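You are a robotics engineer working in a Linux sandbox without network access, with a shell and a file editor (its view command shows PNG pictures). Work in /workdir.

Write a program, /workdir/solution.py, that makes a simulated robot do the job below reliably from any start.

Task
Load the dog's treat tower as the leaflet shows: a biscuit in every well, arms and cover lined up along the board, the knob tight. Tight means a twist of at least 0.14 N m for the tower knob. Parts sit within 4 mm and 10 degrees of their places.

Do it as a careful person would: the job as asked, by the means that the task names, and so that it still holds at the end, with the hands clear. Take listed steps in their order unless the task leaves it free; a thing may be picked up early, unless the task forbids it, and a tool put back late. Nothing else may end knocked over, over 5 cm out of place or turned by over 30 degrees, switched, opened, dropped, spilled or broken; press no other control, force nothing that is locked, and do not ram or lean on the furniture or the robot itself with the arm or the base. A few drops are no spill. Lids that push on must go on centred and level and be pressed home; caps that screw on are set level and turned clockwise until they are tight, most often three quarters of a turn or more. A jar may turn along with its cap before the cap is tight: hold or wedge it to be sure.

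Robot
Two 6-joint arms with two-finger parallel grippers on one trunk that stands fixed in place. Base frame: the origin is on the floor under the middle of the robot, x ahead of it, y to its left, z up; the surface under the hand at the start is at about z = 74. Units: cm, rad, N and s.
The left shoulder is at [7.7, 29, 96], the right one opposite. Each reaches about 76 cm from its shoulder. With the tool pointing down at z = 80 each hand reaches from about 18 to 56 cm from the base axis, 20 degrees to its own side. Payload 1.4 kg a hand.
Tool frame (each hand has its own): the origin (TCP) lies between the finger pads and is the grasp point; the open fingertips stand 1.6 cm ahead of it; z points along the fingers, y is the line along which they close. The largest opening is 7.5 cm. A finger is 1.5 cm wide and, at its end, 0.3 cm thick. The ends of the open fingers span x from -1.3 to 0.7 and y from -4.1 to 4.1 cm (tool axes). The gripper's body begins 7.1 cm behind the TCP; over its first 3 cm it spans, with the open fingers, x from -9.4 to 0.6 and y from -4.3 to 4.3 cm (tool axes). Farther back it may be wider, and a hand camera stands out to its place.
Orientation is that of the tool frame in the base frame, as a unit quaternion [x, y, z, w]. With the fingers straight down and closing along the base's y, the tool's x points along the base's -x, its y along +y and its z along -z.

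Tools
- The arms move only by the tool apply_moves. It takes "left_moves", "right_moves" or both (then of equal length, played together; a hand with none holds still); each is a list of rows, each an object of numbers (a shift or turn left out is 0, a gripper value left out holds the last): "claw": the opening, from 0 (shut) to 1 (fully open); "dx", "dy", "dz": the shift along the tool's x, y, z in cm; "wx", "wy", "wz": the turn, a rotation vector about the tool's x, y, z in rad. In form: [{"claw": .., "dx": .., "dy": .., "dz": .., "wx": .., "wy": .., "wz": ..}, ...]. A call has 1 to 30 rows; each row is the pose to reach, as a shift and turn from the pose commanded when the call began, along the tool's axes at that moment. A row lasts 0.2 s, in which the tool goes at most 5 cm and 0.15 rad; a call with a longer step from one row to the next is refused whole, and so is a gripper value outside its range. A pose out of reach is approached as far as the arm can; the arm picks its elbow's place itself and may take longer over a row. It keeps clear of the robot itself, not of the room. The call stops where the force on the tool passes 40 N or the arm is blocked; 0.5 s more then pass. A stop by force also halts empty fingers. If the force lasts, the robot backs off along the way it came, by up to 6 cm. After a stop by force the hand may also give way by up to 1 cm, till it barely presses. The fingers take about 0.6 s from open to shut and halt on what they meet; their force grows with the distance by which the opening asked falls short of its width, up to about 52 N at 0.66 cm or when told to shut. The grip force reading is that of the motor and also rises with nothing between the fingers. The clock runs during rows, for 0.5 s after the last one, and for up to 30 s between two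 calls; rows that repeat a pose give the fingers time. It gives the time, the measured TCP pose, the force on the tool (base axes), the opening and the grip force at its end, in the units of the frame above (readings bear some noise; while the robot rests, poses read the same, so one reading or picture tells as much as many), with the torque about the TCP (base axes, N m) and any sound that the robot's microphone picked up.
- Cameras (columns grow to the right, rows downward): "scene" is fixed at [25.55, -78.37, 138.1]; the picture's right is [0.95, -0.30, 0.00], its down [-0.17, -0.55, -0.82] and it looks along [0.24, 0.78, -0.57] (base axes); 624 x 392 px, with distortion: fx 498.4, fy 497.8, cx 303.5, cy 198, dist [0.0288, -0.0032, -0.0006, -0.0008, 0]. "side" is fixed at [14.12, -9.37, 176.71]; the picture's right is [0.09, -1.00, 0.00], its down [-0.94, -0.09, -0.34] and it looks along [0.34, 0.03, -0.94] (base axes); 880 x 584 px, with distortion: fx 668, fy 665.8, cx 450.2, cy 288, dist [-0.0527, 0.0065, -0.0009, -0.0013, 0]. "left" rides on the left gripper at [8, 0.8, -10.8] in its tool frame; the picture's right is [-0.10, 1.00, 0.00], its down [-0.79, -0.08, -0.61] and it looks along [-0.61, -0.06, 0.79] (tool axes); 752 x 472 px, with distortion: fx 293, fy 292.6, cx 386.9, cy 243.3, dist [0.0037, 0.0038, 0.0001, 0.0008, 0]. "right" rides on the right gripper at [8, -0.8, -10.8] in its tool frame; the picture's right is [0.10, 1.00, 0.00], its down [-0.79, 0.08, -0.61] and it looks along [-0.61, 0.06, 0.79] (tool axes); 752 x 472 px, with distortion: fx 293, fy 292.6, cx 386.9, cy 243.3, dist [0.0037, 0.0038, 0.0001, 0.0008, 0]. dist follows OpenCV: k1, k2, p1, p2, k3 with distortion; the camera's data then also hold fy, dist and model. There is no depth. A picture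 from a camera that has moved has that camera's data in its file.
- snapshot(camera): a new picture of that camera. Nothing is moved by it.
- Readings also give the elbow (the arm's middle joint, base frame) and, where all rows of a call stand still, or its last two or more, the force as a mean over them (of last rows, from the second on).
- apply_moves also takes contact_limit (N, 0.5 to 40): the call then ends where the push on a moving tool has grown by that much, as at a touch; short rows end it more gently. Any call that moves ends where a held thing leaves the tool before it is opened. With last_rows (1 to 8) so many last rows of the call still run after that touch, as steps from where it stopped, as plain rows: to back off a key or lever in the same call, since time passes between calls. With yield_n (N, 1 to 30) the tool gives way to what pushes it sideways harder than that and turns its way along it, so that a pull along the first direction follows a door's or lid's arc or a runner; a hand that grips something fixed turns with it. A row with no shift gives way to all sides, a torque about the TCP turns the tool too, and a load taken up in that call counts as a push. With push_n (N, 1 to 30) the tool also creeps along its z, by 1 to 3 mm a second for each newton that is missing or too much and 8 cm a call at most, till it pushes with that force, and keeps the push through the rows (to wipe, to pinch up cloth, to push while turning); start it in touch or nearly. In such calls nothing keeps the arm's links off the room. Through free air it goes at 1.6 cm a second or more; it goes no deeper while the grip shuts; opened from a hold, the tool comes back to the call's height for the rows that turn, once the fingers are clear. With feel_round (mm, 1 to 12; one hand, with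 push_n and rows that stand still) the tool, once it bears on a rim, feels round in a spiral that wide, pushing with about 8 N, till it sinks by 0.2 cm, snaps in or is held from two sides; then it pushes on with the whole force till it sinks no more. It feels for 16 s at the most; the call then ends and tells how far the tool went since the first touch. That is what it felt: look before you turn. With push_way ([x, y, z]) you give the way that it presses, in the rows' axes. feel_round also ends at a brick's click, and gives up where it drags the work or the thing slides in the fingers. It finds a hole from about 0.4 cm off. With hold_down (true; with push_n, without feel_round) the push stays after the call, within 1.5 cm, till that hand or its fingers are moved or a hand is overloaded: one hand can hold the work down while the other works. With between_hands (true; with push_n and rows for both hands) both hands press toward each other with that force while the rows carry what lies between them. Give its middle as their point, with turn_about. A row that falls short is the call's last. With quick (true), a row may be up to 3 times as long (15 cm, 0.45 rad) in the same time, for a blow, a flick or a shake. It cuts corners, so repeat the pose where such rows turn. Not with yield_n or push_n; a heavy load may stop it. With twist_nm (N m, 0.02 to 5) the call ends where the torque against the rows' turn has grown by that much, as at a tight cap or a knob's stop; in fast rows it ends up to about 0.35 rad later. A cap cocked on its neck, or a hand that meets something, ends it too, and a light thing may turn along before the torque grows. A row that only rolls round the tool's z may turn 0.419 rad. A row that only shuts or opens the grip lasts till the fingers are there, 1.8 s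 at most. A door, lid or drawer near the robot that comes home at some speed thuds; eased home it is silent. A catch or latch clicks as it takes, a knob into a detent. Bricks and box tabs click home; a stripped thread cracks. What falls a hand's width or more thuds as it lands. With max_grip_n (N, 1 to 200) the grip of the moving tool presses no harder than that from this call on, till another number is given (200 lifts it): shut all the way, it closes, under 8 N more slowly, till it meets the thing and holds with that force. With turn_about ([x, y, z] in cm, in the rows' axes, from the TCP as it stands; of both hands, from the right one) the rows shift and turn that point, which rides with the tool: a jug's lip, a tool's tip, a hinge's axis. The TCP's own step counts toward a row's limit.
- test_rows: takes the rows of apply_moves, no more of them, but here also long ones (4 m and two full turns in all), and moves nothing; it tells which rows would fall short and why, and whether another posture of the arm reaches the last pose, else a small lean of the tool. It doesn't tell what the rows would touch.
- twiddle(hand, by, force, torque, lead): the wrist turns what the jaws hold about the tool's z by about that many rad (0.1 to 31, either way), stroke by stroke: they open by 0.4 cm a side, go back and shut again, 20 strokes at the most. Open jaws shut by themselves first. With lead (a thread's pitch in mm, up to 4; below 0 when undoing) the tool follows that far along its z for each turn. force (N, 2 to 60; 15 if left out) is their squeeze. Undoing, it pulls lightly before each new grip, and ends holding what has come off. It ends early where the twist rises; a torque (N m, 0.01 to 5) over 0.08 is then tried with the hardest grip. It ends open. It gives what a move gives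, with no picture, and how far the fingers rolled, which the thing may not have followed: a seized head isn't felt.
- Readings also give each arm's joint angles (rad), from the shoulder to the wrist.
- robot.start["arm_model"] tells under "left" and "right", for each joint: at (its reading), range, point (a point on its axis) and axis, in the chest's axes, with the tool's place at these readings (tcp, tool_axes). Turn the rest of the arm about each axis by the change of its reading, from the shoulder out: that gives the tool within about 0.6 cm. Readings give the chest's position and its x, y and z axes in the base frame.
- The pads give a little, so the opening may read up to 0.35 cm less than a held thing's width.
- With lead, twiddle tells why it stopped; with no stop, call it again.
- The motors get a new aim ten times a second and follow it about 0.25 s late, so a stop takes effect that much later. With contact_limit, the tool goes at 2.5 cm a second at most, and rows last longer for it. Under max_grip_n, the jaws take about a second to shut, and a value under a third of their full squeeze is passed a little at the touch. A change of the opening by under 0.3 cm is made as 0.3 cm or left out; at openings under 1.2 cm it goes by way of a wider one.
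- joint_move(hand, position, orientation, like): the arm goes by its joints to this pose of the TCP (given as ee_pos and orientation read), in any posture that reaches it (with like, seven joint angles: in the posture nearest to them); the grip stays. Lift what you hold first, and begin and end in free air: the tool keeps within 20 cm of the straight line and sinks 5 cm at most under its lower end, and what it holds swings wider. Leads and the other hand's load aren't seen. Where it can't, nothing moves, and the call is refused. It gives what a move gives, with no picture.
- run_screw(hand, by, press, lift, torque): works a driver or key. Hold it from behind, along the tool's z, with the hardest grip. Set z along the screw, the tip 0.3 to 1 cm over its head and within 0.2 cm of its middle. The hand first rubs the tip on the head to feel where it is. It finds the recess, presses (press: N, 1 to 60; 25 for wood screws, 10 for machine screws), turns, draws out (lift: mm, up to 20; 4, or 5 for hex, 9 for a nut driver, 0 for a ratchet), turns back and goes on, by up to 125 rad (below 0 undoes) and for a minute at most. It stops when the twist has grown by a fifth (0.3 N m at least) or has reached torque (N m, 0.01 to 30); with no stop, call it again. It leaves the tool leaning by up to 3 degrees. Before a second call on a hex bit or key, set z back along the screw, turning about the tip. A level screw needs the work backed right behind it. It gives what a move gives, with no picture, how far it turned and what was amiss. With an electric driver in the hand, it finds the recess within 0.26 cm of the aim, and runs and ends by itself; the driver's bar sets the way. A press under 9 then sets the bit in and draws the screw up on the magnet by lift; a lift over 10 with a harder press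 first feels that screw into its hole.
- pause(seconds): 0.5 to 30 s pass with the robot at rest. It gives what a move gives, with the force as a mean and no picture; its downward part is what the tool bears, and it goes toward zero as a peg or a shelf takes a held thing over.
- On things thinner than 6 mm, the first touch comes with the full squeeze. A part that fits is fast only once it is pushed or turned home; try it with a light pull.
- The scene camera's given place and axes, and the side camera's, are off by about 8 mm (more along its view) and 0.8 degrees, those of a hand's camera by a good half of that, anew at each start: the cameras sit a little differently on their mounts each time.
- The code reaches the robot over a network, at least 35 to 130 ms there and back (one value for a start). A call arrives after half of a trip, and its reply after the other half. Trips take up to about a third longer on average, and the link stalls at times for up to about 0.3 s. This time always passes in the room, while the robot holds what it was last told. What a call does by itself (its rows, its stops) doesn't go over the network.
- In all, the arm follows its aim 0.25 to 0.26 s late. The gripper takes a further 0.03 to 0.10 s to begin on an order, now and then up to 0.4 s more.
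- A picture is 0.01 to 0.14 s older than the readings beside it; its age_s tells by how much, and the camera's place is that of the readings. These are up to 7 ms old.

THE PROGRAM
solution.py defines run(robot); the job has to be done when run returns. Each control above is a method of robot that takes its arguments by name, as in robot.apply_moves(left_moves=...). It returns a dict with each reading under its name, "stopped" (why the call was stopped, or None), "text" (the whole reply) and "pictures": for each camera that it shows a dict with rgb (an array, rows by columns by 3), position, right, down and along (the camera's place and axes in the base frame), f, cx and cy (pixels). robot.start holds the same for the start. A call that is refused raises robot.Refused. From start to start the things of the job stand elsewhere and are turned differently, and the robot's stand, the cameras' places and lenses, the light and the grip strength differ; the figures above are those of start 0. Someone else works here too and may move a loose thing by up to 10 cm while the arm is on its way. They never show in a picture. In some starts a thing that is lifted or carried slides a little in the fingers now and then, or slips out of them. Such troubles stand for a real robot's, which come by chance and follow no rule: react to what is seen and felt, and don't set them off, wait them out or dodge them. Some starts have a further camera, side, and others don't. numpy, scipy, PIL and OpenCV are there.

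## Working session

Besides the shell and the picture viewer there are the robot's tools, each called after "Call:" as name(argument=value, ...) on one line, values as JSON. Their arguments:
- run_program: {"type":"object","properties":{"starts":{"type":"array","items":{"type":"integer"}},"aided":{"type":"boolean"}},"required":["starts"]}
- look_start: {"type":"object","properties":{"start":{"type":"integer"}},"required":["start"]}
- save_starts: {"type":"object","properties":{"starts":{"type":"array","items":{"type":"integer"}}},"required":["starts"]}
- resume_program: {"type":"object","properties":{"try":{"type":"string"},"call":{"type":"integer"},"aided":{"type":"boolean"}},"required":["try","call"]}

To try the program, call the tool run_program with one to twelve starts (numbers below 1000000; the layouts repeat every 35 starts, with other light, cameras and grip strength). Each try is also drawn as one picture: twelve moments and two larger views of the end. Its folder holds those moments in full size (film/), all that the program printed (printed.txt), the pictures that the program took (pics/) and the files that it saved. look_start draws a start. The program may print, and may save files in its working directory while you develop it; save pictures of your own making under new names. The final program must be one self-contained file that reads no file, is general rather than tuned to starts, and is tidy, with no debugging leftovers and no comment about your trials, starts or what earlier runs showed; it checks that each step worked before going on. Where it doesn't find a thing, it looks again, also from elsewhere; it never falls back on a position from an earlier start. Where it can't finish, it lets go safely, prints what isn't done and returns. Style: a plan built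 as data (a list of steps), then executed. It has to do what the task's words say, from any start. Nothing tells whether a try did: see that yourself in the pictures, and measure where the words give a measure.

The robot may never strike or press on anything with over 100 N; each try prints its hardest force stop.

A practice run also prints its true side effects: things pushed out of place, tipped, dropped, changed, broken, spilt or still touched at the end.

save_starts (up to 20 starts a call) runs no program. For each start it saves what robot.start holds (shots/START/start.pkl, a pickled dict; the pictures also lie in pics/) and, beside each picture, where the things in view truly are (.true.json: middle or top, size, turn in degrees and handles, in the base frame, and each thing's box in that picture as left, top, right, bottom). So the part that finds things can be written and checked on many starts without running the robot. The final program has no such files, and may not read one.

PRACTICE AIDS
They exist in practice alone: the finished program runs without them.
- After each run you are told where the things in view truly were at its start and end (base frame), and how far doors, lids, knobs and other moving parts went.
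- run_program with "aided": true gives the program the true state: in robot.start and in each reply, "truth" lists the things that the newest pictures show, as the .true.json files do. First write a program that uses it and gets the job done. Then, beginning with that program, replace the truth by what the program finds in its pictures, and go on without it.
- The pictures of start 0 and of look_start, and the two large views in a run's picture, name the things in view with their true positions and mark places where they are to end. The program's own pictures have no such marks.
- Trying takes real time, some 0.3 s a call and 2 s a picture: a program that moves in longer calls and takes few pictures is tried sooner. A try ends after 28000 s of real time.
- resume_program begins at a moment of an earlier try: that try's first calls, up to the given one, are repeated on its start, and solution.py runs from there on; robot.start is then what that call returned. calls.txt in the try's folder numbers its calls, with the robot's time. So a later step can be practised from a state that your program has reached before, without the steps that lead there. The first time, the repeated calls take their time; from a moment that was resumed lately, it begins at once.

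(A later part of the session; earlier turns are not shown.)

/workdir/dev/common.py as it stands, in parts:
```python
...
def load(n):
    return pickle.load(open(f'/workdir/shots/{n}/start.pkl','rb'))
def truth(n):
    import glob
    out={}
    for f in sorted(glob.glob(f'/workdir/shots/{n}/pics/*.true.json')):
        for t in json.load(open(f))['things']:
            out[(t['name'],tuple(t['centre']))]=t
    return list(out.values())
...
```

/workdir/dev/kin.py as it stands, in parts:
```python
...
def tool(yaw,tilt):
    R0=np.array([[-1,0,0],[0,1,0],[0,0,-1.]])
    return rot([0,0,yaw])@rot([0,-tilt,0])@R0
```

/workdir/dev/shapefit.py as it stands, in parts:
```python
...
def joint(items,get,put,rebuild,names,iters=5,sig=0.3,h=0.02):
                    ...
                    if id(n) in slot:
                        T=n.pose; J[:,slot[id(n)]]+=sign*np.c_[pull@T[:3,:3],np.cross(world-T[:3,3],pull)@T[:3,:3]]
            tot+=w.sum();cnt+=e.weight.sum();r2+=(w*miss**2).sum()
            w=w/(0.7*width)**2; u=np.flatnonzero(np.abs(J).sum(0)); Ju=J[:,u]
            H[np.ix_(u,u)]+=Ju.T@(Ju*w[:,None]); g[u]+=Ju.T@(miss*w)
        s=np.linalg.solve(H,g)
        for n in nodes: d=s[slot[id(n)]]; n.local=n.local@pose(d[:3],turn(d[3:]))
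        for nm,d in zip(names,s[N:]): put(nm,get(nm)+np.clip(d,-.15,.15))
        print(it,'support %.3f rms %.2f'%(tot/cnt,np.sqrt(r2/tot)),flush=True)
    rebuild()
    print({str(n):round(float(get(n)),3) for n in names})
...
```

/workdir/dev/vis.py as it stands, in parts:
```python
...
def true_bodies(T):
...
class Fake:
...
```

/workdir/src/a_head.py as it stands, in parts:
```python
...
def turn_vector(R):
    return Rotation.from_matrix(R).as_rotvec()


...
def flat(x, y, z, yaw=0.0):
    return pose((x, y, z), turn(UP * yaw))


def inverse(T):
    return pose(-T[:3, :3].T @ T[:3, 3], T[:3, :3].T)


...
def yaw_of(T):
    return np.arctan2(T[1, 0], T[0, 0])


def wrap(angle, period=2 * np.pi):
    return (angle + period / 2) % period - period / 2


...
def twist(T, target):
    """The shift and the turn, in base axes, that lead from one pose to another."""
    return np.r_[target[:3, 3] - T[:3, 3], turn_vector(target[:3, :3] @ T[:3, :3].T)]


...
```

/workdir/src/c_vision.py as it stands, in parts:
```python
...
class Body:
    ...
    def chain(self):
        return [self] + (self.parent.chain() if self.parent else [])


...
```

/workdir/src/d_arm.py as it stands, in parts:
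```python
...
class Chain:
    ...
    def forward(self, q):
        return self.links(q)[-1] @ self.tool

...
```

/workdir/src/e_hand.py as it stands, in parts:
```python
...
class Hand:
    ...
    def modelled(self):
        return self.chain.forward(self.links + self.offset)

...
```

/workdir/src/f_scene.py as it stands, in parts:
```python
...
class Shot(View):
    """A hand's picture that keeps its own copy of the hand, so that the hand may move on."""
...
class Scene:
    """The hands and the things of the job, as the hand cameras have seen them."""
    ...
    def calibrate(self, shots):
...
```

```bash
cd /workdir; cat src/c_vision.py
```

```text
# ---------------------------------------------------------------- vision
class Body:
    """A pose, given in its parent's frame, and how far a fit may move it along its own six axes."""

    def __init__(self, name, local, shape=None, colour=None, parent=None, doubt=0.0):
        self.name, self.local, self.shape, self.colour, self.parent = name, local, shape, colour, parent
        self.doubt = np.zeros(6) + doubt
        self.support = self.seen = 0.0

    @property
    def pose(self):
        return self.local if self.parent is None else self.parent.pose @ self.local

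    @property
    def place(self):
        return self.pose[:3, 3]

    def chain(self):
        return [self] + (self.parent.chain() if self.parent else [])


# Hue and its spread (degrees), and the range of saturation, of each colour.
COLOURS = {"blue": (215, 22, 0.25, 1.0), "green": (115, 32, 0.22, 1.0), "yellow": (45, 8, 0.7, 1.0),
           "white": (40, 40, 0.0, 0.42), "red": (5, 13, 0.5, 1.0), "biscuit": (28, 7, 0.5, 0.85),
           "wood": (32, 8, 0.42, 0.78)}


def likeness(rgb, colour):
    """How well each colour fits a named one, from 0 to 1."""
    hsv = cv2.cvtColor(np.ascontiguousarray(rgb, np.float32).reshape(1, -1, 3), cv2.COLOR_RGB2HSV)
    hue, saturation, value = np.moveaxis(hsv.reshape(rgb.shape), -1, 0)
    if colour == "dark":
        return np.clip((0.6 - value) / 0.15, 0, 1) * np.clip((1.1 - saturation) / 0.6, 0, 1)
    if colour == "steel":
        return np.clip((0.65 - saturation) / 0.3, 0.1, 1)
    middle, spread, low, high = COLOURS[colour]
    off = np.maximum(low - saturation, saturation - high).clip(0) / 0.08
    tint = np.abs(wrap(hue - middle, 360)) / spread * (np.clip(saturation / 0.25, 0, 1) if low == 0 else 1)
    return np.exp(-0.5 * tint ** 4 - 0.5 * off ** 2) * np.clip(value / 0.08, 0, 1)


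class View:
    """A picture, the camera that took it, and the parts of its hand that are in the way."""

    def __init__(self, picture, camera, blockers=()):
        self.rgb = cv2.GaussianBlur(picture["rgb"].astype(np.float32) / 255, (0, 0), 0.7)
        self.focus = np.array([picture["f"], picture.get("fy", picture["f"])])
        self.centre = np.array([picture["cx"], picture["cy"]]) + PIXEL_OFFSET
        self.dist = picture.get("dist", np.zeros(5))
        self.size = np.array(self.rgb.shape[1::-1])
        self.camera, self.blockers, self.likeness = camera, list(blockers), {}

    def project(self, points):
        """Pixels of points in the base frame, and whether they lie in the picture."""
        q = carry(inverse(self.camera.pose), points)
        x, y = (q[:, :2] / np.maximum(q[:, 2:], 0.1)).clip(-2, 2).T
        k1, k2, p1, p2, k3 = self.dist
        r = x * x + y * y
        radial = 1 + r * (k1 + r * (k2 + r * k3))
        pixels = np.c_[x * radial + 2 * p1 * x * y + p2 * (r + 2 * x * x),
                       y * radial + p1 * (r + 2 * y * y) + 2 * p2 * x * y] * self.focus + self.centre
        return pixels, (q[:, 2] > 1.5) & (pixels > 3).all(1) & (pixels < self.size - 4).all(1)

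    def slopes(self, points):
        """How the pixels change with the points: one 2 x 3 matrix each."""
        R = self.camera.pose[:3, :3]
        q = (points - self.camera.place) @ R
        S = np.zeros((len(q), 2, 3))
        S[:, 0, 0] = S[:, 1, 1] = 1
        S[:, :, 2] = -q[:, :2] / q[:, 2:]
        return (S * self.focus[:, None] / q[:, 2, None, None]) @ R.T

    def colours(self, pixels):
        pixels = pixels.astype(np.float32)
        return cv2.remap(self.rgb, pixels[..., 0], pixels[..., 1], cv2.INTER_LINEAR, borderMode=cv2.BORDER_REPLICATE)

    def hidden(self, points, bodies, grow=0.0):
        """Which points have one of the bodies in front of them."""
        out = np.zeros(len(points), bool)
        for body in bodies:
            back = inverse(body.pose)
            eye, local = carry(back, self.camera.place), carry(back, points)
            behind = np.zeros(len(points), bool)
            for solid in body.shape.solids:
                behind |= solid.entry(eye, local, grow if body.colour in ("dark", None) else -0.03) < 0.995
            out |= behind & ~body.shape.open_to(eye, local)
        return out

    def covered(self, bodies, grow):
        """A mask of the pixels that show one of the bodies."""
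        mask = np.zeros(self.rgb.shape[:2], np.uint8)
        for body in bodies:
            for solid in body.shape.solids:
                points = carry(body.pose, solid.points)
                points = points[carry(inverse(self.camera.pose), points)[:, 2] > 1]
                if len(points) > 2:
                    cv2.fillConvexPoly(mask, cv2.convexHull(self.project(points)[0].astype(np.int32)), 1)
        return cv2.dilate(mask, np.ones((2 * grow + 1,) * 2, np.uint8))


PIXEL_OFFSET = -0.5


def camera_pose(picture):
    axes = np.c_[picture["right"], picture["down"], picture["along"]]
    return pose(picture["position"], Rotation.from_matrix(axes).as_matrix())


class Edges:
    """The visible outline of one body in one view, and the picture's edges across it."""
    STEP = 0.5

    def __init__(self, view, body, others, reach):
        self.view, self.body = view, body
        T = body.pose
        eye = carry(inverse(T), view.camera.place)
        groups = []
        for solid in body.shape.solids:
            points, steps, outward = solid.outline(eye)
            free = np.ones(len(points), bool)
            for other in body.shape.solids:
                if other is not solid:
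                    free &= np.isinf(other.entry(eye, points, -0.005))
            groups.append(np.c_[points, steps, outward, np.zeros(len(points))][free])
        groups += [np.c_[np.hstack(rim), np.ones(len(rim[0]))] for rim in body.shape.hole_rims(eye)]
        rows = np.vstack(groups)
        rows = rows[view.project(carry(T, rows[:, :3]))[1]]
        rows = rows[~view.hidden(carry(T, rows[:, :3]), others, 0.12)]
        self.points, self.rim = rows[:, :3], rows[:, 9] > 0
        self.count = len(rows)
        if self.count:
            world = carry(T, self.points)
            S = view.slopes(world)
            along = np.einsum("nij,nj->ni", S, rows[:, 3:6] @ T[:3, :3].T)
            size = np.linalg.norm(along, axis=1) + 1e-9
            normal = np.c_[along[:, 1], -along[:, 0]] / size[:, None]
            outward = np.einsum("nij,nj->ni", S, rows[:, 6:9] @ T[:3, :3].T)
            self.normal = normal * np.where((normal * outward).sum(1) < 0, -1, 1)[:, None]
            self.weight = np.minimum(size, 6.0) / 6.0
            self.origin = view.project(world)[0]
            self.offsets = np.arange(-reach, reach + 0.1, self.STEP)
            self.score = self.edge_score(reach)

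    def edge_score(self, reach):
        """Along each normal: how much the picture looks like the body's edge, and where that edge lies."""
        pad = 6
        along = np.arange(-reach - pad * self.STEP, reach + pad * self.STEP + 0.1, self.STEP)
        rgb = self.view.colours(self.origin[:, None] + self.normal[:, None] * along[None, :, None])
        like = likeness(rgb, self.body.colour)
        n = len(self.offsets)

        def at(values, k):
            return values[:, pad + k:pad + k + n]

        level = np.maximum(at(rgb, -4), at(rgb, 4)).max(2) + 0.05
        change = np.linalg.norm(at(rgb, 1) - at(rgb, -1), axis=2)
        contrast = np.linalg.norm(at(rgb, 3) - at(rgb, -3), axis=2) / level
        darker = (at(rgb, -4) - at(rgb, 4)).max(2) / level
        inside, outside = at(like, -5), at(like, 5)
        if self.body.colour in ("dark", "white"):
            sign = -1 if self.body.colour == "dark" else 1
            outside = outside * np.clip(1 - sign * (at(rgb, -5) - at(rgb, 5)).mean(2) / level / 0.2, 0, 1)
        kind = np.where(self.rim[:, None], np.clip(darker / 0.2, 0, 1) * (0.3 + 0.7 * inside),
                        (0.05 + 0.95 * inside) * (1 - 0.8 * outside))
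        before, after = np.roll(change, 1, 1), np.roll(change, -1, 1)
        peak = (change >= before) & (change > after)
        peak[:, [0, -1]] = False
        bend = np.minimum(before - 2 * change + after, -1e-9)
        self.where = self.offsets + self.STEP * (0.5 * (before - after) / bend).clip(-0.5, 0.5)
        return peak * kind * np.clip((contrast - 0.03) / 0.15, 0, 1)

    def misses(self, width):
        """For each point: how far its likeliest edge lies, and how much that edge counts."""
        world = carry(self.body.pose, self.points)
        moved = ((self.view.project(world)[0] - self.origin) * self.normal).sum(1)
        apart = self.where - moved[:, None]
        worth = self.score / (1 + (apart / width) ** 2) ** 2
        best = worth.argmax(1)
        rows = np.arange(self.count)
        return world, apart[rows, best], worth[rows, best] * self.weight


def outlines(shown, blockers, reach):
    found = [Edges(view, body, [b for b in {*bodies, *blockers, *view.blockers} if b is not body], reach)
             for view, bodies in shown.items() for body in bodies]
    return [edges for edges in found if edges.count >= 4]


def rough_turn(view, sets, reach):
    """Turns the camera by the shift of the picture that puts most outline points on edges."""
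    tool = view.camera.parent
    sets = [e for e in sets if e.view is view and tool not in e.body.chain()]
    if not sets:
        return
    grid = np.arange(-reach, reach + 0.1, 2.0)
    shifts = np.stack(np.meshgrid(grid, grid), -1).reshape(-1, 2)
    total = np.zeros(len(shifts))
    for e in sets:
        wide = cv2.GaussianBlur(cv2.dilate(e.score.astype(np.float32), np.ones((1, 9), np.uint8)), (9, 1), 3)
        index = ((e.normal @ shifts.T - e.offsets[0]) / e.STEP).round().astype(int).clip(0, len(e.offsets) - 1)
        total += e.weight @ np.take_along_axis(wide, index, 1) / np.sqrt(e.weight.sum() + 5)
    du, dv = shifts[(total * (1 - 0.3 * (shifts ** 2).sum(1) / reach ** 2)).argmax()] / view.focus
    tool.local = view.camera.pose @ pose(R=turn([dv, -du, 0])) @ inverse(view.camera.local)


def fit(shown, blockers=(), reach=12):
    """Moves cameras and bodies, each within its doubt, until the bodies that each view shows lie on its edges."""
    bodies = list(dict.fromkeys(body for group in shown.values() for body in group))
    nodes = list(dict.fromkeys(n for b in bodies + [view.camera for view in shown] for n in b.chain() if n.doubt.any()))
    slot = {n: slice(6 * i, 6 * i + 6) for i, n in enumerate(nodes)}
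    start = [n.local for n in nodes]
    stiffness = np.concatenate([1 / np.maximum(n.doubt, 1e-5) ** 2 for n in nodes])
    if reach > 18:
        sets = outlines(shown, blockers, reach)
        for view in shown:
            rough_turn(view, sets, reach)
    for stage, widths in ((min(reach, 18), np.array([12, 9, 7, 5]) * min(reach, 18) / 18), (9, (5, 4, 3, 2.2)), (4, (2, 1.5, 1.2, 1.2))):
        sets = outlines(shown, blockers, stage)
        for width in widths:
            H = np.diag(stiffness)
            away = [inverse(a) @ n.local for a, n in zip(start, nodes)]
            g = -stiffness * np.concatenate([np.r_[d[:3, 3], turn_vector(d[:3, :3])] for d in away])
            for e in sets:
                world, miss, weight = e.misses(width)
                pull = np.einsum("ni,nij->nj", e.normal, e.view.slopes(world))
                J = np.zeros((e.count, len(g)))
                for sign, chain in ((1, e.body.chain()), (-1, e.view.camera.chain())):
                    for node in chain:
                        if node in slot:
                            T = node.pose
                            J[:, slot[node]] += sign * np.c_[pull @ T[:3, :3],
                                                                 np.cross(world - T[:3, 3], pull) @ T[:3, :3]]
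                weight = weight / (0.7 * width) ** 2
                H += J.T @ (J * weight[:, None])
                g += J.T @ (miss * weight)
            step = np.linalg.solve(H, g)
            for node in nodes:
                s = step[slot[node]]
                node.local = node.local @ pose(s[:3], turn(s[3:]))
    for body in bodies:
        own = [e for e in sets if e.body is body]
        body.seen = sum(e.weight.sum() for e in own)
        body.support = sum(e.misses(2.0)[2].sum() for e in own) / (body.seen + 1e-9)
    return sets


# The table as a grid of cells, for searches and for heights.
CELL, CORNER, CELLS = 0.4, np.array([10.0, -68.0]), (210, 340)
GRID = np.c_[np.indices(CELLS).reshape(2, -1).T * CELL + CORNER, np.zeros(CELLS[0] * CELLS[1])]


def footprint(shape, yaw, grow):
    """The cells, around a middle one, that a shape stands on."""
    half = int((max(np.abs(solid.corners[:, :2]).max() for solid in shape.solids) * 1.2 + 2) / CELL)
    mask = np.zeros((2 * half + 1,) * 2, np.uint8)
    for solid in shape.solids:
        corners = carry(flat(0, 0, 0, yaw), solid.corners)[:, 1::-1] / CELL + half
        cv2.fillConvexPoly(mask, cv2.convexHull((corners * 16).astype(np.int32)), 1, shift=4)
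    change = cv2.dilate if grow > 0 else cv2.erode
    return change(mask, disc(abs(grow))).astype(np.float32)


def disc(cells):
    return cv2.getStructuringElement(cv2.MORPH_ELLIPSE, (2 * cells + 1,) * 2)


def sightings(view, body, blockers, count, floor=TABLE):
    """The likeliest poses, with their scores, at which a thing of this shape and colour lies in a view."""
    if body.colour not in view.likeness:
        view.likeness[body.colour] = likeness(view.rgb, body.colour)
    like, shown = view.likeness[body.colour], 1 - view.covered([*blockers, *view.blockers], 3)
    filled, valid = np.ones(len(GRID), np.float32), np.ones(len(GRID), np.float32)
    for z in (0.25, body.shape.height - 0.15):
        pixels, inside = view.project(GRID + UP * (floor + z))
        at = tuple(np.where(inside[:, None], pixels + 0.5, 0).astype(int).T[::-1])
        valid *= inside * shown[at]
        value = like[at]
        if body.colour == "white" and valid.any():
            light = view.rgb.max(2)[at]
            value = value * np.clip((light / np.median(light[valid > 0]) - 1.12) / 0.2, 0, 1)
        filled = np.minimum(filled, value)
    filled, valid = (filled * valid).reshape(CELLS).astype(np.float32), valid.reshape(CELLS)
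    yaws = np.radians(np.arange(0, 180, 6)) if body.shape.long else [0.0]
    scores = []
    for yaw in yaws:
        inner = footprint(body.shape, yaw, -1)
        ring = footprint(body.shape, yaw, 4) - footprint(body.shape, yaw, 1)
        scores.append(cv2.filter2D(filled + 0.25 * (1 - valid), -1, inner / inner.sum())
                      - 1.5 * cv2.filter2D(filled, -1, ring / ring.sum()))
    best, which = np.max(scores, 0), np.argmax(scores, 0).ravel()
    peaks = np.flatnonzero((best >= cv2.dilate(best, disc(6))) & (best > 0.35))
    peaks = peaks[np.argsort(-best.ravel()[peaks])[:count]]
    return [(flat(*GRID[i, :2], floor, yaws[which[i]]), float(best.ravel()[i])) for i in peaks]
```

```bash
cd /workdir; cat src/d_arm.py src/e_hand.py
```

```text
# ---------------------------------------------------------------- kinematics
def cross(a, b):
    return np.array([a[1] * b[2] - a[2] * b[1], a[2] * b[0] - a[0] * b[2], a[0] * b[1] - a[1] * b[0]])


def angle_about(axis, a, b):
    """The turn about an axis that leads from one direction to another."""
    return np.arctan2(axis @ cross(a, b), a @ b - (a @ axis) * (b @ axis))


class Chain:
    """The six moving joints of one arm: swing, shoulder, elbow, and the wrist's pitch, yaw and roll."""

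    def __init__(self, start, side):
        model = start["arm_model"][side]
        chest = pose(start["chest position"], np.array(start["chest axes"]).T)
        self.moving = [i for i, (low, high) in enumerate(model["range"]) if high > low]
        self.rest = np.array(model["at"])[self.moving]
        self.low, self.high = np.array(model["range"])[self.moving].T
        self.points = p = carry(chest, np.array(model["point"])[self.moving])
        axes = np.array(model["axis"])[self.moving] @ chest[:3, :3].T
        self.axes = a = axes / np.linalg.norm(axes, axis=1)[:, None]
        self.tool = chest @ pose(model["tcp"], Rotation.from_matrix(np.array(model["tool_axes"]).T).as_matrix())
        self.wrist = p[5] + a[5] * ((p[4] - p[5]) @ a[5])

    def links(self, q):
        """How each link has moved from its rest."""
        T, out = np.eye(4), []
        for point, axis, angle in zip(self.points, self.axes, q - self.rest):
            R = turn(axis * angle)
            T = T @ pose(point - R @ point, R)
            out.append(T)
        return np.array(out)

    def forward(self, q):
        return self.links(q)[-1] @ self.tool

    def joints(self, q):
        """The tool's pose, and each joint's place and axis."""
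        links = self.links(q)
        places = np.einsum("nij,nj->ni", links[:, :3, :3], self.points) + links[:, :3, 3]
        return links[-1] @ self.tool, places, np.einsum("nij,nj->ni", links[:, :3, :3], self.axes)

    def jacobian(self, q):
        T, places, axes = self.joints(q)
        return T, np.vstack([np.cross(axes, T[:3, 3] - places).T, axes.T])

    def solve(self, target):
        """The joint angles for a pose, elbow up; the arm stretches toward one that is too far."""
        p, a = self.points, self.axes
        motion = target @ inverse(self.tool)
        wrist = carry(motion, self.wrist)
        swing = angle_about(a[0], self.wrist - p[0], wrist - p[0])
        back = turn(-swing * a[0])
        wrist, R = back @ (wrist - p[0]) + p[0], back @ motion[:3, :3]
        along = R @ a[5]
        sideways = a[1] * np.sign(cross(a[4], a[5]) @ a[1])
        yaw = np.arcsin(np.clip(along @ sideways, -1, 1)) - np.arcsin(a[5] @ sideways)
        yawed = turn(a[4] * yaw)
        pitch = angle_about(a[1], yawed @ a[5], along)
        pitched = turn(a[1] * pitch)
        roll = angle_about(a[5], a[4], (pitched @ yawed).T @ R @ a[4])
        span = wrist - pitched @ (self.wrist - p[3]) - p[1]
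        upper, fore = p[2] - p[1], p[3] - p[2]
        bend = np.arccos(np.clip((span @ span - upper @ upper - fore @ fore) / (2 * length(upper) * length(fore)), -1, 1))
        elbow = bend - angle_about(a[1], upper, fore)
        shoulder = angle_about(a[1], upper + turn(a[1] * elbow) @ fore, span)
        return self.rest + [swing, shoulder, elbow, pitch - shoulder - elbow, yaw, roll]

    def room(self, q):
        """How far the joints are from their stops, and the elbow from being straight."""
        return min((q - self.low).min(), (self.high - q).min(), (q[2] - STRAIGHT) / 2)


STRAIGHT = 0.34


# ---------------------------------------------------------------- motion
# For each joint: stiffness (N cm/rad), half the band in which friction holds it, how far it sags,
# half its backlash, and the scatter of a small step (rad).
STIFFNESS = np.array([8000, 8000, 8000, 1000, 1000, 1000.0])
FRICTION = np.array([0.007, 0.027, 0.015, 0.017, 0.014, 0.014])
SAG = np.array([0, 0.006, 0.003, 0.0015, 0.001, 0])
BACKLASH = np.array([0.0033, 0, 0, 0, 0.0025, 0.0015])
SCATTER = np.array([0.0012, 0.004, 0.005, 0.003, 0.0015, 0.0015])


class Trouble(Exception):
    """A step didn't go as planned."""


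def between(a, b, shift=4.0, angle=0.12):
    """Poses on the straight way from a to b, no more than so far apart."""
    step = twist(a, b)
    n = max(1, int(np.ceil(max(length(step[:3]) / shift, length(step[3:]) / angle))))
    return [twisted(a, step * (i + 1) / n) for i in range(n)]


def eased(a, b, shift=4.0, angle=0.12):
    """The same way, slowing down toward its end."""
    step = twist(a, b)
    n = int(np.ceil(1.5 * max(length(step[:3]) / shift, length(step[3:]) / angle))) + 2
    t = (np.arange(n) + 1) / n
    return [twisted(a, step * k) for k in t * t * (3 - 2 * t)]


def gripper(tool, gap):
    """The two fingers and the palm."""
    fingers = [Body("finger", pose((0, s * gap / 2, 0)), FINGERS[s], "dark", tool) for s in (-1, 1)]
    return fingers + [Body("palm", pose(), PALM, None, tool)]


class Hand:
    """One arm: where its tool truly is, and moves that allow for its soft, sticking joints."""

    def __init__(self, robot, side):
        self.robot, self.side, self.sign = robot, side, 1 if side == "left" else -1
        self.chain = Chain(robot.start, side)
        self.base = self.chain.points[0] * (1, 1, 0)
        self.offset = np.zeros(6)
        self.fix = np.zeros(6)
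        self.lead = {1: FRICTION - SAG, -1: -FRICTION - SAG}
        self.links = self.chain.rest
        self.aim = self.held = None
        self.tool = Body("tool", pose())
        mount = inverse(self.reading(robot.start)) @ camera_pose(robot.start["pictures"][side])
        self.camera = Body("camera", mount, parent=self.tool)
        self.read(robot.start)

    def reading(self, reply):
        return pose(reply[self.side + "_ee_pos"], Rotation.from_quat(reply[self.side + "_orientation"]).as_matrix())

    def read(self, reply):
        """Takes over the readings; the tool's place refines the coarse joint angles."""
        q = np.array(reply[self.side + "_joint angles"])[self.chain.moving]
        T, J = self.chain.jacobian(q)
        weighed = J.T * np.repeat([1 / 0.02, 1 / 0.0015], 3) ** 2
        self.motors = q + np.linalg.solve(weighed @ J + np.eye(6) / 0.0008 ** 2, weighed @ twist(T, self.reading(reply)))
        self.links = np.clip(self.links, self.motors - BACKLASH, self.motors + BACKLASH)
        self.gap = reply[self.side + "_finger_gap"]
        self.tool.local = twisted(self.modelled(), self.fix)

    def modelled(self):
        return self.chain.forward(self.links + self.offset)

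    def angles(self, T):
        return self.chain.solve(twisted(T, -self.fix)) - self.offset

    def room(self, T):
        return self.chain.room(self.angles(T))

    def outward(self, p):
        return np.arctan2(p[1] - self.base[1], p[0] - self.base[0])

    def picture(self):
        return self.robot.snapshot(camera=self.side)["pictures"][self.side]

    def bend(self, q, force=(0, 0, 0)):
        """How far the aim must lead the joints to bear what is held, and to push with a force."""
        T, J = self.chain.jacobian(q)
        wrench = np.r_[force, 0, 0, 0.0]
        if self.held:
            lift = UP * self.held.shape.weight
            wrench += np.r_[lift, cross(T[:3, :3] @ self.held.local[:3, 3], lift)]
        return J.T @ wrench / STIFFNESS

    def centred(self, q):
        """The aim at which friction holds the motors at q most surely."""
        return q + (self.lead[1] + self.lead[-1]) / 2 + self.bend(q)

    def synchronise(self):
        """Makes the commanded pose known by commanding the present one."""
        aim = self.chain.forward(self.centred(self.motors))
        reply = self.robot.joint_move(hand=self.side, position=aim[:3, 3].tolist(),
                                      orientation=Rotation.from_matrix(aim[:3, :3]).as_quat().tolist())
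        self.aim = aim
        self.read(reply)

    def send(self, aims, gaps=None, **options):
        """Commands joint angles, a row each, and with them the openings."""
        if self.aim is None:
            self.synchronise()
        rows, last = [], self.aim
        for i, q in enumerate(aims):
            T = self.chain.forward(np.clip(q, self.chain.low, self.chain.high))
            rows += [(step, gaps[i] if gaps else None) for step in between(last, T, 4.8, 0.14)]
            last = T
        for first in range(0, len(rows), 30):
            moves = []
            for T, gap in rows[first:first + 30]:
                step = inverse(self.aim) @ T
                numbers = np.r_[step[:3, 3], turn_vector(step[:3, :3])].tolist()
                moves.append(dict(zip(("dx", "dy", "dz", "wx", "wy", "wz"), numbers)))
                if gap is not None:
                    moves[-1]["claw"] = float(np.clip(gap / FULL_GAP, 0, 1))
            reply = self.robot.apply_moves(**{self.side + "_moves": moves}, **options)
            self.aim = None if reply["stopped"] else T
            self.read(reply)
            if reply["stopped"]:
                raise Trouble(f"the {self.side} hand was stopped: {reply['stopped']}")

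    def aims(self, path, force=(0, 0, 0)):
        """Aims that lead each joint along a path by its friction and its backlash."""
        trail, slack, out = self.links, self.motors - self.links, []
        for q in path:
            trail = np.clip(trail, q - 0.002, q + 0.002)
            way = np.where(np.abs(q - trail) > 0.001, np.sign(q - trail), 0)
            slack = np.where(way, way * BACKLASH, slack)
            lead = (self.lead[1] * (1 + way) + self.lead[-1] * (1 - way)) / 2
            out.append(q + slack + lead + self.bend(q, force))
        return out, way, q + slack

    def run(self, path, gap=None, free=True):
        """Follows a path of joint angles; in free air, learns each joint's lead from where it stops."""
        before = self.motors
        aims, way, motors = self.aims(path)
        aims += [aims[-1], self.centred(motors)]
        self.links = path[-1]
        self.send(aims, gap is not None and [gap] * len(aims))
        if free:
            short = np.clip(motors - self.motors, -0.012, 0.012)
            rate = np.where(np.abs(motors - before) > 0.015, 0.4, 0.15)
            for s in (1, -1):
                self.lead[s] = self.lead[s] + short * rate * np.where(way == s, 1, 0.3 * np.abs(way))

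    def follow(self, poses, gap=None, free=True):
        path = [self.angles(T) for T in poses]
        if min(self.chain.room(q) for q in path) < min(-0.04, self.chain.room(self.links) - 0.02):
            raise Trouble(f"the {self.side} hand doesn't reach that far")
        self.run(path, gap, free)

    def move(self, target, gap=None, free=True, pace=4.0):
        self.follow(eased(self.tool.pose, target, pace), gap, free)

    def settle(self, target, across=0.1, height=0.2, angle=0.025, body=None, tries=6):
        """Small steps, by the joints that make them best, till the tool or what it holds is at a pose."""
        body = body or self.tool
        allowed = np.array([across, across, height, angle, angle, 1.5 * angle])
        for attempt in range(tries + 1):
            miss = twist(body.pose, target) / allowed
            if max(length(miss[:2]), abs(miss[2]), length(miss[3:5]), abs(miss[5])) < 1:
                return True
            if attempt < tries:
                T, J = self.chain.jacobian(self.links + self.offset)
                J[:3] += np.cross(J[3:].T, body.place - self.tool.place).T
                self.run([self.links + surest_step(J / allowed[:, None], miss)] * 2)
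        return False

    def grip(self, gap, force=None):
        options = {"max_grip_n": force} if force else {}
        self.send([self.centred(self.motors)] * 5, [gap] * 5, **options)


def surest_step(J, miss):
    """The joint steps that leave the least miss, counting the scatter of each joint that is moved."""
    best, least = None, np.inf
    for choice in range(1, 64):
        moved = (choice >> np.arange(6)) & 1 > 0
        step = np.zeros(6)
        step[moved] = np.linalg.solve(J[:, moved].T @ J[:, moved] + 100 * np.eye(moved.sum()), J[:, moved].T @ miss)
        left = length(miss - J @ step) ** 2 + ((J * SCATTER)[:, moved] ** 2).sum()
        if left < least and np.abs(step[moved]).min() > 0.0012:
            best, least = step, left
    return np.zeros(6) if best is None else best
```

```bash
cd /workdir; cat src/f_scene.py; cat dev/t17.py dev/vis.py dev/common.py dev/drawing.py dev/e5.py
```

```text
# ---------------------------------------------------------------- the scene
# Places for the left hand (the right one mirrors them): x, y, z, heading and tilt in degrees.
PARK = (32, 36, 100, 0, 10)
LOOKOUTS = [PARK, (31, 16, 100, -15, 0), (45, 10, 99, -25, 12), (52, 17, 94, -30, 40), (49, 34, 99, 0, 18)]
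LYING = np.array([1, 1, 0, 0, 0, 0.08])
HAND_DOUBT = np.array([0.4, 0.4, 0.4, 0.008, 0.008, 0.008])


def station(hand, place):
    x, y, z, yaw, tilt = place
    return tool_pose((x, y * hand.sign, z), np.radians(yaw) * hand.sign, np.radians(tilt))


class Thing(Body):
    """A part of the job. Its parent is the tool that holds it or the part it sits on; on the table it has none."""

    def __init__(self, name, kind, colour):
        super().__init__(name, pose(), SHAPES[kind], colour)
        self.kind, self.known, self.done = kind, False, False

    def lay(self, T, parent=None):
        self.parent, self.known = parent, True
        self.local = T if parent is None else inverse(parent.pose) @ T


class Shot(View):
    """A hand's picture that keeps its own copy of the hand, so that the hand may move on."""

    def __init__(self, hand, picture):
        self.hand, self.picture, self.links, self.gap = hand, picture, hand.links, hand.gap
        self.tool = Body("tool", hand.tool.pose, doubt=HAND_DOUBT)
        super().__init__(picture, Body("camera", hand.camera.local, parent=self.tool), gripper(self.tool, hand.gap))

    def reset(self):
        self.tool.local = self.hand.chain.forward(self.links + self.hand.offset)
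        self.camera.local = self.hand.camera.local


def fit_mount(hand, shots):
    """Finds from the fingers' outlines where the camera sits on the hand."""
    camera = Body("camera", pose())
    tool = Body("tool", inverse(hand.camera.local), parent=camera, doubt=[0.5, 0.5, 0.5, 0.006, 0.006, 0.006])
    views = [View(shot.picture, camera, gripper(tool, shot.gap)) for shot in shots]
    fit({view: view.blockers[:2] for view in views}, reach=18)
    hand.camera.local = inverse(tool.local)


def fit_offsets(hands, board, seen):
    """Finds the joints' offsets and the board's place from the tool poses seen relative to the board."""
    def misses(x):
        base = flat(x[0], x[1], TABLE, x[2])
        offsets = dict(zip(hands, x[3:].reshape(2, 6)))
        rows = [twist(shot.hand.chain.forward(shot.links + offsets[shot.hand]), base @ T) for shot, T in seen.items()]
        return np.r_[(np.array(rows) / np.repeat([0.25, 0.005], 3)).ravel(), x[3:] / 0.05]

    start = np.r_[board.place[:2], yaw_of(board.pose), hands[0].offset, hands[1].offset]
    x = least_squares(misses, start, loss="soft_l1", x_scale=np.r_[1, 1, np.full(13, 0.02)]).x
    board.lay(flat(x[0], x[1], TABLE, x[2]))
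    for hand, offset in zip(hands, x[3:].reshape(2, 6)):
        hand.offset, hand.fix = offset, np.zeros(6)
        hand.tool.local = hand.modelled()


class Scene:
    """The hands and the things of the job, as the hand cameras have seen them."""

    def __init__(self, robot):
        self.hands = [Hand(robot, "left"), Hand(robot, "right")]
        self.board = Thing("board", "board", "wood")
        self.post = Body("post", pose(), SHAPES["post"], "steel", self.board)
        self.parts = {name: Thing(name, kind, colour) for name, kind, colour in (
            ("blue arm", "arm", "blue"), ("yellow arm", "arm", "yellow"), ("green arm", "arm", "green"),
            ("cover", "cover", "white"), ("knob", "knob", "red"))}
        self.biscuits = [Thing("biscuit", "biscuit", "biscuit") for _ in range(6)]
        self.things = [self.board, *self.parts.values(), *self.biscuits]

    def bodies(self):
        return [thing for thing in self.things if thing.known] + [self.post] * self.board.known

    def board_in(self, shot):
        """The tool's pose relative to the board, if the shot shows the board well."""
        board = Thing("board", "board", "wood")
        shot.reset()
        for T, _ in sightings(shot, board, [], 1):
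            board.lay(T)
            board.doubt, shot.tool.doubt = LYING * 2, HAND_DOUBT * 5
            shown = {shot: [board, Body("post", pose(), SHAPES["post"], "steel", board)]}
            fit(shown, reach=18)
            fit(shown, reach=18)
            shot.tool.doubt = HAND_DOUBT
            if board.support > 0.45 and board.seen > 40:
                if not self.board.known:
                    self.board.lay(board.pose)
                flip = np.pi * (abs(wrap(yaw_of(board.pose) - yaw_of(self.board.pose))) > np.pi / 2)
                return inverse(board.pose @ flat(0, 0, 0, flip)) @ shot.tool.pose
        return None

    def calibrate(self, shots):
        for hand in self.hands:
            fit_mount(hand, [shot for shot in shots if shot.hand is hand])
        self.board.known = False
        for _ in range(2):
            seen = {shot: T for shot in shots if (T := self.board_in(shot)) is not None}
            if len({shot.hand for shot in seen}) < 2:
                raise Trouble("the hands don't both see the board")
            fit_offsets(self.hands, self.board, seen)
        return seen

    def locate(self, thing, views):
        """Searches the views for a thing that lies on the table."""
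        thing.known = False
        others = self.bodies()
        found = sorted((s for view in views for s in sightings(view, thing, others, 3)), key=lambda s: -s[1])
        doubts = {node: node.doubt for view in views for node in view.camera.chain()}
        for node in doubts:
            node.doubt = np.zeros(6)
        for T, _ in found[:5]:
            thing.parent, thing.local, thing.doubt = None, T, LYING
            fit({view: [thing] for view in views}, others, reach=14)
            if thing.support > 0.3 and thing.seen > 4:
                thing.known = True
                break
        for node, doubt in doubts.items():
            node.doubt = doubt
        return thing.known

    def refine(self, views, reach=14):
        """Fits the cameras and the known things; what the views don't bear out stays where it was."""
        bodies = self.bodies()
        before = {body: body.local for body in bodies}
        for thing in self.things:
            thing.doubt = self.doubt_of(thing)
        self.edges = fit({view: bodies for view in views}, reach=reach)
        for body, local in before.items():
            if body.support < 0.3 or body.seen < 4:
                body.local = local

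    def doubt_of(self, thing):
        if thing.parent is None:
            return LYING * (0.5, 0.5, 1, 1, 1, 0.4 * thing.shape.long + 2 * (thing.kind == "knob"))
        if thing.parent.name == "tool":
            return np.array([0.5, 0.25, 0.4, 0.03, 0.08, 0.03])
        if thing.kind == "biscuit":
            return np.array([0.3, 0.3, 0.2, 0, 0, 0])
        return np.array([0, 0, 0.1 * (thing.kind == "knob"), 0, 0, 0.08])


from vis import *
import sys
for n in map(int,sys.argv[1:]):
    start,L=pickle.load(open(f'/workdir/runs/011_start{n}/log.pkl','rb'))
    S=Scene(Fake(start)); shots=[]; t0=time.time()
    for side,links,gap,p,tr in L:
        h=S.hands[side=='right']; h.links,h.gap=links,gap; h.tool.local=h.modelled(); shots.append(Shot(h,p))
    m0=[h.camera.local for h in S.hands]
    seen=S.calibrate(shots); t1=time.time()
    print(n,'board seen',[int(s in seen) for s in shots],*[np.degrees(h.offset) for h in S.hands])
    for s in shots: s.reset()
    print('  resid',np.array([twist(s.tool.pose,S.board.pose@T) for s,T in seen.items()]).std(0)*[1,1,1,57,57,57])
    S.refine(shots)
    for t in S.things[1:]: S.locate(t,shots)
    t2=time.time(); S.refine(shots)
    B=true_bodies(truth(n))
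    print('  t %.1f %.1f %.1f'%(t1-t0,t2-t1,time.time()-t2))
    for t in S.things:
        b=min([b for b in B if b.colour==t.colour],key=lambda b:length(b.place-t.place))
        print('   ',t.name[:5],t.known,(t.place-b.place)[:2],'%.1f'%np.degrees(wrap(yaw_of(t.pose)-yaw_of(b.pose),np.pi)) if t.shape.long else '','%.2f %d'%(t.support,t.seen),end=';')
    print()
mont([draw(s,S.edges,1) for s in shots],'a.png',4,0.66)
from common import *
import glob,time
for f in sorted(glob.glob('/workdir/src/[a-y]_*.py')): exec(compile(open(f).read(),f,'exec'))
np.set_printoptions(precision=2,suppress=True,linewidth=170)
exec(open('/workdir/dev/drawing.py').read())
def true_bodies(T):
    out=[]
    for t in T:
        k=t['name'].split()[0]; P=flat(*t['centre'][:2],t['foot_top_z'][0],np.radians(t['yaw']))
        if 'board' in t['name']:
            b=Body('board',P,SHAPES['board'],'wood'); out+=[b,Body('post',pose(),SHAPES['post'],'steel',b)]
        elif k in('blue','green','yellow'): out.append(Body(k,P,SHAPES['arm'],k))
        elif k=='white': out.append(Body(k,P,SHAPES['cover'],k))
        elif k=='dog': out.append(Body('biscuit',P,SHAPES['biscuit'],'biscuit'))
        elif k=='tower': out.append(Body('knob',P,SHAPES['knob'],'red'))
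    return out
class Fake:
    def __init__(s,start): s.start=start
import pickle, json, numpy as np, cv2
def load(n):
    return pickle.load(open(f'/workdir/shots/{n}/start.pkl','rb'))
def truth(n):
    import glob
    out={}
    for f in sorted(glob.glob(f'/workdir/shots/{n}/pics/*.true.json')):
        for t in json.load(open(f))['things']:
            out[(t['name'],tuple(t['centre']))]=t
    return list(out.values())
def save(name,rgb): cv2.imwrite('/workdir/dev/'+name, np.ascontiguousarray(rgb[...,::-1]))
def mont(ims,name,cols=2,scale=1):
    ims=[cv2.resize(a,None,fx=scale,fy=scale,interpolation=cv2.INTER_CUBIC if scale>1 else cv2.INTER_AREA) for a in ims]
    h=max(a.shape[0] for a in ims); w=max(a.shape[1] for a in ims)
    ims=[np.pad(a,((0,h-a.shape[0]),(0,w-a.shape[1]),(0,0))) for a in ims]
    while len(ims)%cols: ims.append(np.zeros_like(ims[0]))
    save(name,np.vstack([np.hstack(ims[i:i+cols]) for i in range(0,len(ims),cols)]))
def rd(f): return cv2.imread(f)[...,::-1].copy()
def draw(view,sets,scale=2):
    im=cv2.resize((view.rgb.clip(0,1)**0.8*255).astype(np.uint8),None,fx=scale,fy=scale,interpolation=cv2.INTER_CUBIC)
    for e in sets:
        if e.view is not view: continue
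        w,m,wt=e.misses(2.0); u=view.project(w)[0]
        for p,q in zip(u,wt/e.weight):
            cv2.circle(im,tuple(((p+.5)*scale*8-4).astype(int)),10,(0,255,0) if q>0.4 else (255,255,0) if q>0.15 else (255,0,255),-1,cv2.LINE_AA,3)
    return im
import pickle
def run(robot):
    D=np.radians; LOG=[]
    H=[Hand(robot,'left'),Hand(robot,'right')]
    for h in H: h.move(tool_pose((32,36*h.sign,100),0,D(10)))
    for h in H:
        s=h.sign
        for x,y,z,yaw,tilt,gap in ((32,36,100,0,10,7.5),(31,16,100,-15,0,7.5),(45,10,99,-25,12,7.5),(52,17,94,-30,40,3.0),(53,24,97,0,55,7.5),(49,34,99,0,18,7.5)):
            h.move(tool_pose((x,y*s,z),D(yaw*s),D(tilt)),gap)
            r=robot.snapshot(camera=h.side); LOG.append((h.side,h.links,h.gap,r['pictures'][h.side],r.get('truth')))
        h.move(tool_pose((32,36*h.sign,100),0,D(10)))
    pickle.dump(({k:v for k,v in robot.start.items()},LOG),open('log.pkl','wb'))
```

```bash
cd /workdir; ls; ls dev runs; cat shots/0/pics/*side.true.json | head -c 5000
```

```text
dev
pics
runs
shots
solution.py
src
start0
dev:
a.png
b.png
cal.pkl
colstat.py
common.py
drawing.py
e1.py
e2.py
e3.py
e4.py
e5.py
explib.py
hy.pkl
kin.py
m_scene0.png
m_scene1.png
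m_side0.png
m_side1.png
plot.py
shapefit.py
t1.py
t10.py
t11.py
t12.py
t13.py
t14.py
t15.py
t16.py
t17.py
t2.py
t3.py
t4.py
t5.py
t6.py
t7.py
t8.py
t9.py
tri.py
vis.py

runs:
002_start1
004_start0
005_start0
006_start0
006_start1
007_start0
007_start35
007_start4
008_start0
009_start0
010_start0
011_start14
011_start19
011_start23
011_start27
011_start3
011_start31
011_start6
011_start7
{"time_s": 0.0, "things": [{"name": "treat tower board", "centre": [62.0, -0.9, 80.4], "size": [28.0, 17.0, 12.9], "yaw": -79.0, "tilt": 0, "foot_top_z": [74.0, 86.9], "box": [336, 166, 507, 275]}, {"name": "blue swivel arm", "centre": [57.8, -21.2, 75.2], "size": [19.5, 5.8, 2.4], "yaw": -3.0, "tilt": 0, "foot_top_z": [74.0, 76.4], "box": [528, 199, 564, 237]}, {"name": "dog biscuit", "centre": [32.5, 5.8, 74.7], "size": [3.0, 3.0, 1.5], "yaw": -61.0, "tilt": 0, "foot_top_z": [74.0, 75.5], "box": [350, 381, 370, 402]}, {"name": "dog biscuit", "centre": [43.8, 10.2, 74.7], "size": [3.0, 3.0, 1.5], "yaw": 168.0, "tilt": 0, "foot_top_z": [74.0, 75.5], "box": [332, 309, 351, 329]}, {"name": "yellow swivel arm", "centre": [62.5, 29.1, 75.2], "size": [19.5, 5.8, 2.4], "yaw": 2.0, "tilt": 0, "foot_top_z": [74.0, 76.4], "box": [226, 150, 272, 230]}, {"name": "dog biscuit", "centre": [32.8, -4.4, 74.7], "size": [3.0, 3.0, 1.5], "yaw": 62.0, "tilt": 0, "foot_top_z": [74.0, 75.5], "box": [415, 385, 435, 406]}, {"name": "dog biscuit", "centre": [45.0, 3.1, 74.7], "size": [3.0, 3.0, 1.5], "yaw": 107.0, "tilt": 0, "foot_top_z": [74.0, 75.5], "box": [376, 305, 396, 325]}, {"name": "green swivel arm", "centre": [68.6, -33.4, 75.2], "size": [19.5, 5.8, 2.4], "yaw": 166.0, "tilt": 0, "foot_top_z": [74.0, 76.4], "box": [587, 152, 645, 255]}, {"name": "dog biscuit", "centre": [41.6, -15.1, 74.7], "size": [3.0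, 3.0, 1.5], "yaw": 24.0, "tilt": 0, "foot_top_z": [74.0, 75.5]}, {"name": "dog biscuit", "centre": [40.5, -6.5, 74.7], "size": [3.0, 3.0, 1.5], "yaw": 153.0, "tilt": 0, "foot_top_z": [74.0, 75.5], "box": [434, 338, 454, 358]}, {"name": "white swivel cover", "centre": [60.9, 20.9, 74.7], "size": [19.5, 5.8, 1.4], "yaw": 1.0, "tilt": 0, "foot_top_z": [74.0, 75.4], "box": [282, 165, 317, 272]}, {"name": "tower knob", "centre": [31.0, -13.3, 75.2], "size": [3.9, 3.9, 2.4], "yaw": -70.0, "tilt": 0, "foot_top_z": [74.0, 76.4], "box": [469, 397, 496, 425]}]}
```

View /workdir/start0/pics/000_side.png

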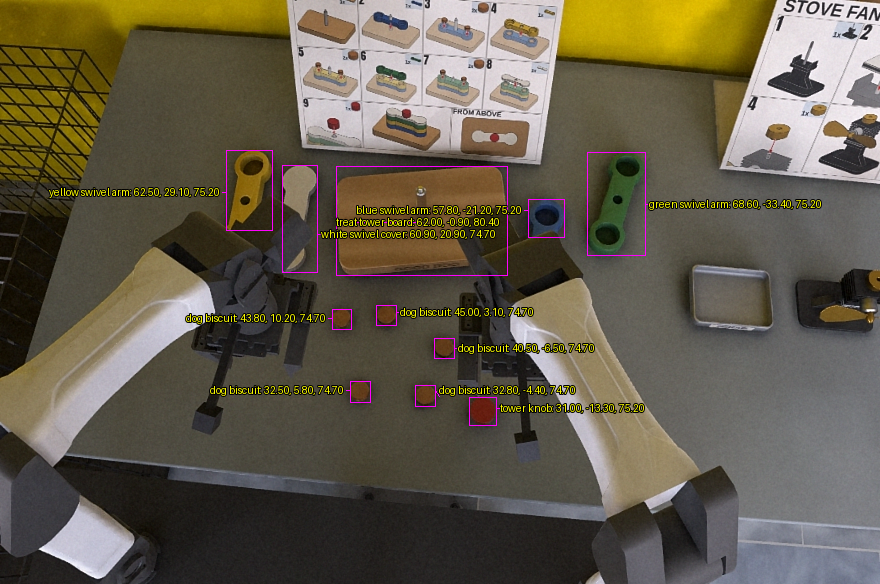

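View /workdir/start0/pics/000_scene.png

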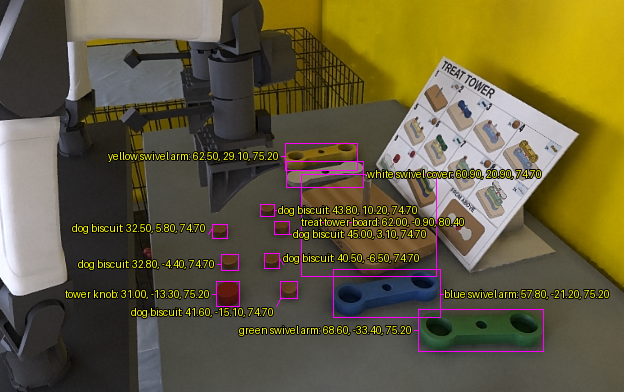

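```bash
cd /workdir/dev; cat > t18.py <<'EOF'
from vis import *
import sys
# offsets when the board is held at its true place, against the free fit
for n in map(int,sys.argv[1:]):
    start,L=pickle.load(open(f'/workdir/runs/011_start{n}/log.pkl','rb'))
    S=Scene(Fake(start)); shots=[]
    for side,links,gap,p,tr in L:
        h=S.hands[side=='right']; h.links,h.gap=links,gap; h.tool.local=h.modelled(); shots.append(Shot(h,p))
    m0=[h.camera.local for h in S.hands]
    seen=S.calibrate(shots)
    B=true_bodies(truth(n))[0]; P=B.pose
    if abs(wrap(yaw_of(P)-yaw_of(S.board.pose)))>1.5: P=P@flat(0,0,0,np.pi)
    print(n,''.join(str(int(s in seen)) for s in shots),'board err',twist(P,S.board.pose)[[0,1,5]]*[1,1,57])
    for h,m in zip(S.hands,m0):
        f=lambda x: np.r_[(np.array([twist(h.chain.forward(s.links+x),P@T) for s,T in seen.items() if s.hand is h])/np.repeat([0.25,0.005],3)).ravel(),x/0.05]
        r=least_squares(f,np.zeros(6),loss='soft_l1',x_scale=0.02)
        d=inverse(m)@h.camera.local
        print('   free',np.degrees(h.offset),'true',np.degrees(r.x),'rms %.2f'%np.sqrt((r.fun**2).mean()),'mount',d[:3,3],np.degrees(turn_vector(d[:3,:3])))
EOF
(python3 t18.py 3 19 23 27 > o1.txt &  python3 t18.py 31 7 14 > o2.txt; wait); cat o1.txt o2.txt
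```

```text
3 111101111111 board err [ 0.24 -2.21 -2.33]
   free [ 3.15  0.12 -0.77 -3.03  1.48 -2.87] true [ 1.08 -3.55  3.86 -3.89  1.57 -2.62] rms 1.49 mount [-0.35  0.54  0.96] [ 0.28 -0.41  0.49]
   free [-1.95  0.34  0.39  1.93  1.19 -0.94] true [ 0.27  1.9  -1.77  2.5   1.16 -1.05] rms 1.11 mount [-0.06 -0.2   0.23] [0.6  0.16 0.15]
19 101101111101 board err [-0.13  1.1   1.11]
   free [-1.05 -0.27  1.11  1.39  0.72  2.  ] true [ 0.05  1.29 -1.    1.87  0.7   1.99] rms 0.89 mount [ 0.5   0.56 -0.85] [ 0.73 -0.07 -0.32]
   free [ 1.46 -0.27  0.49 -1.43  1.21  0.52] true [ 0.3  -1.22  1.8  -1.75  1.2   0.48] rms 0.66 mount [-0.21  0.27  1.03] [ 0.41  0.1  -0.11]
23 100101001101 board err [ 0.36 -0.17 -0.72]
   free [-0.01 -0.64  1.32 -2.03  0.27 -0.87] true [ 0.1  -2.54  3.6  -2.42  0.53 -0.09] rms 0.99 mount [0.13 0.19 0.07] [1.32 0.28 0.43]
   free [ 1.08 -0.09  0.34 -0.98  2.78 -1.2 ] true [ 1.12 -0.79  1.36 -1.25  2.5  -1.82] rms 0.48 mount [ 0.05  0.45 -0.5 ] [1.07 0.47 0.13]
27 101101111101 board err [0.32 1.47 1.37]
   free [-1.93  0.16  0.59  1.6  -1.59 -4.05] true [-0.45  1.41 -1.07  1.94 -1.59 -3.94] rms 0.75 mount [-0.03  0.49  0.1 ] [0.38 0.09 0.38]
   free [ 1.29 -0.26  0.19 -1.91 -0.04  1.16] true [-0.11 -2.1   2.58 -2.42 -0.03  1.13] rms 0.81 mount [-0.26 -0.14 -0.32] [ 0.48 -0.15  0.2 ]
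31 101101101101 board err [-0.78 -0.83 -0.85]
   free [ 0.87 -0.48  0.88  0.25 -0.21 -0.53] true [-0.18  0.25 -0.11  0.49 -0.27 -0.71] rms 0.68 mount [-0.08  0.48 -0.45] [ 0.66  0.04 -0.59]
   free [-0.77 -0.53  1.85  2.1   0.57 -0.57] true [-0.14  2.23 -1.99  3.1   0.5  -0.78] rms 1.01 mount [0.39 0.07 0.8 ] [ 0.34  0.06 -0.45]
7 101101101101 board err [ 0.03  0.47 -0.22]
   free [-0.2  -0.45  0.78 -0.02  0.4  -0.14] true [ 0.52 -0.5   0.83  0.03  0.72  0.74] rms 1.24 mount [0.   0.26 0.3 ] [0.87 0.25 0.05]
   free [-0.68 -0.1   0.41 -0.11 -2.12  2.02] true [-1.35 -0.02  0.3   0.01 -2.4   1.2 ] rms 0.76 mount [-0.02  0.35  0.63] [0.14 0.13 0.12]
14 101101111101 board err [ 0.18 -0.48 -0.65]
   free [ 0.91 -1.34  1.53 -2.44  0.55  0.97] true [ 0.6  -2.59  2.9  -2.57  0.71  1.26] rms 1.88 mount [-0.13 -0.1  -0.7 ] [0.11 0.17 0.14]
   free [-1.25 -0.09  0.76  0.05 -1.77 -1.32] true [-0.76  0.05  0.57  0.1  -1.83 -1.47] rms 0.92 mount [-0.44 -0.17  0.62] [ 0.59 -0.08  0.18]
```

```bash
cd /workdir/dev; python3 t17.py 23
```

```text
23 board seen [1, 0, 0, 1, 0, 1, 0, 0, 1, 1, 0, 1] [-0.01 -0.64  1.32 -2.03  0.27 -0.87] [ 1.08 -0.09  0.34 -0.98  2.78 -1.2 ]
  resid [0.14 0.11 0.05 0.29 0.25 0.09]
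  t 6.8 19.2 1.5
    board True [ 0.33 -0.2 ] -0.6 0.84 728;    blue  True [ 0.28 -0.11] -0.4 0.80 471;    yello True [ 0.46 -0.18] -0.1 0.82 567;    green True [ 0.17 -0.23] -0.5 0.71 266;    cover True [ 0.37 -0.15] -0.4 0.89 529;    knob True [ 0.38 -0.  ]  0.93 98;    biscu True [0.26 0.01]  0.88 63;    biscu True [ 0.28 -0.05]  0.92 83;    biscu True [0.41 0.04]  0.86 70;    biscu True [ 0.34 -0.09]  0.91 96;    biscu True [ 0.36 -0.01]  0.88 104;    biscu True [ 0.21 -0.17]  0.95 62;
```

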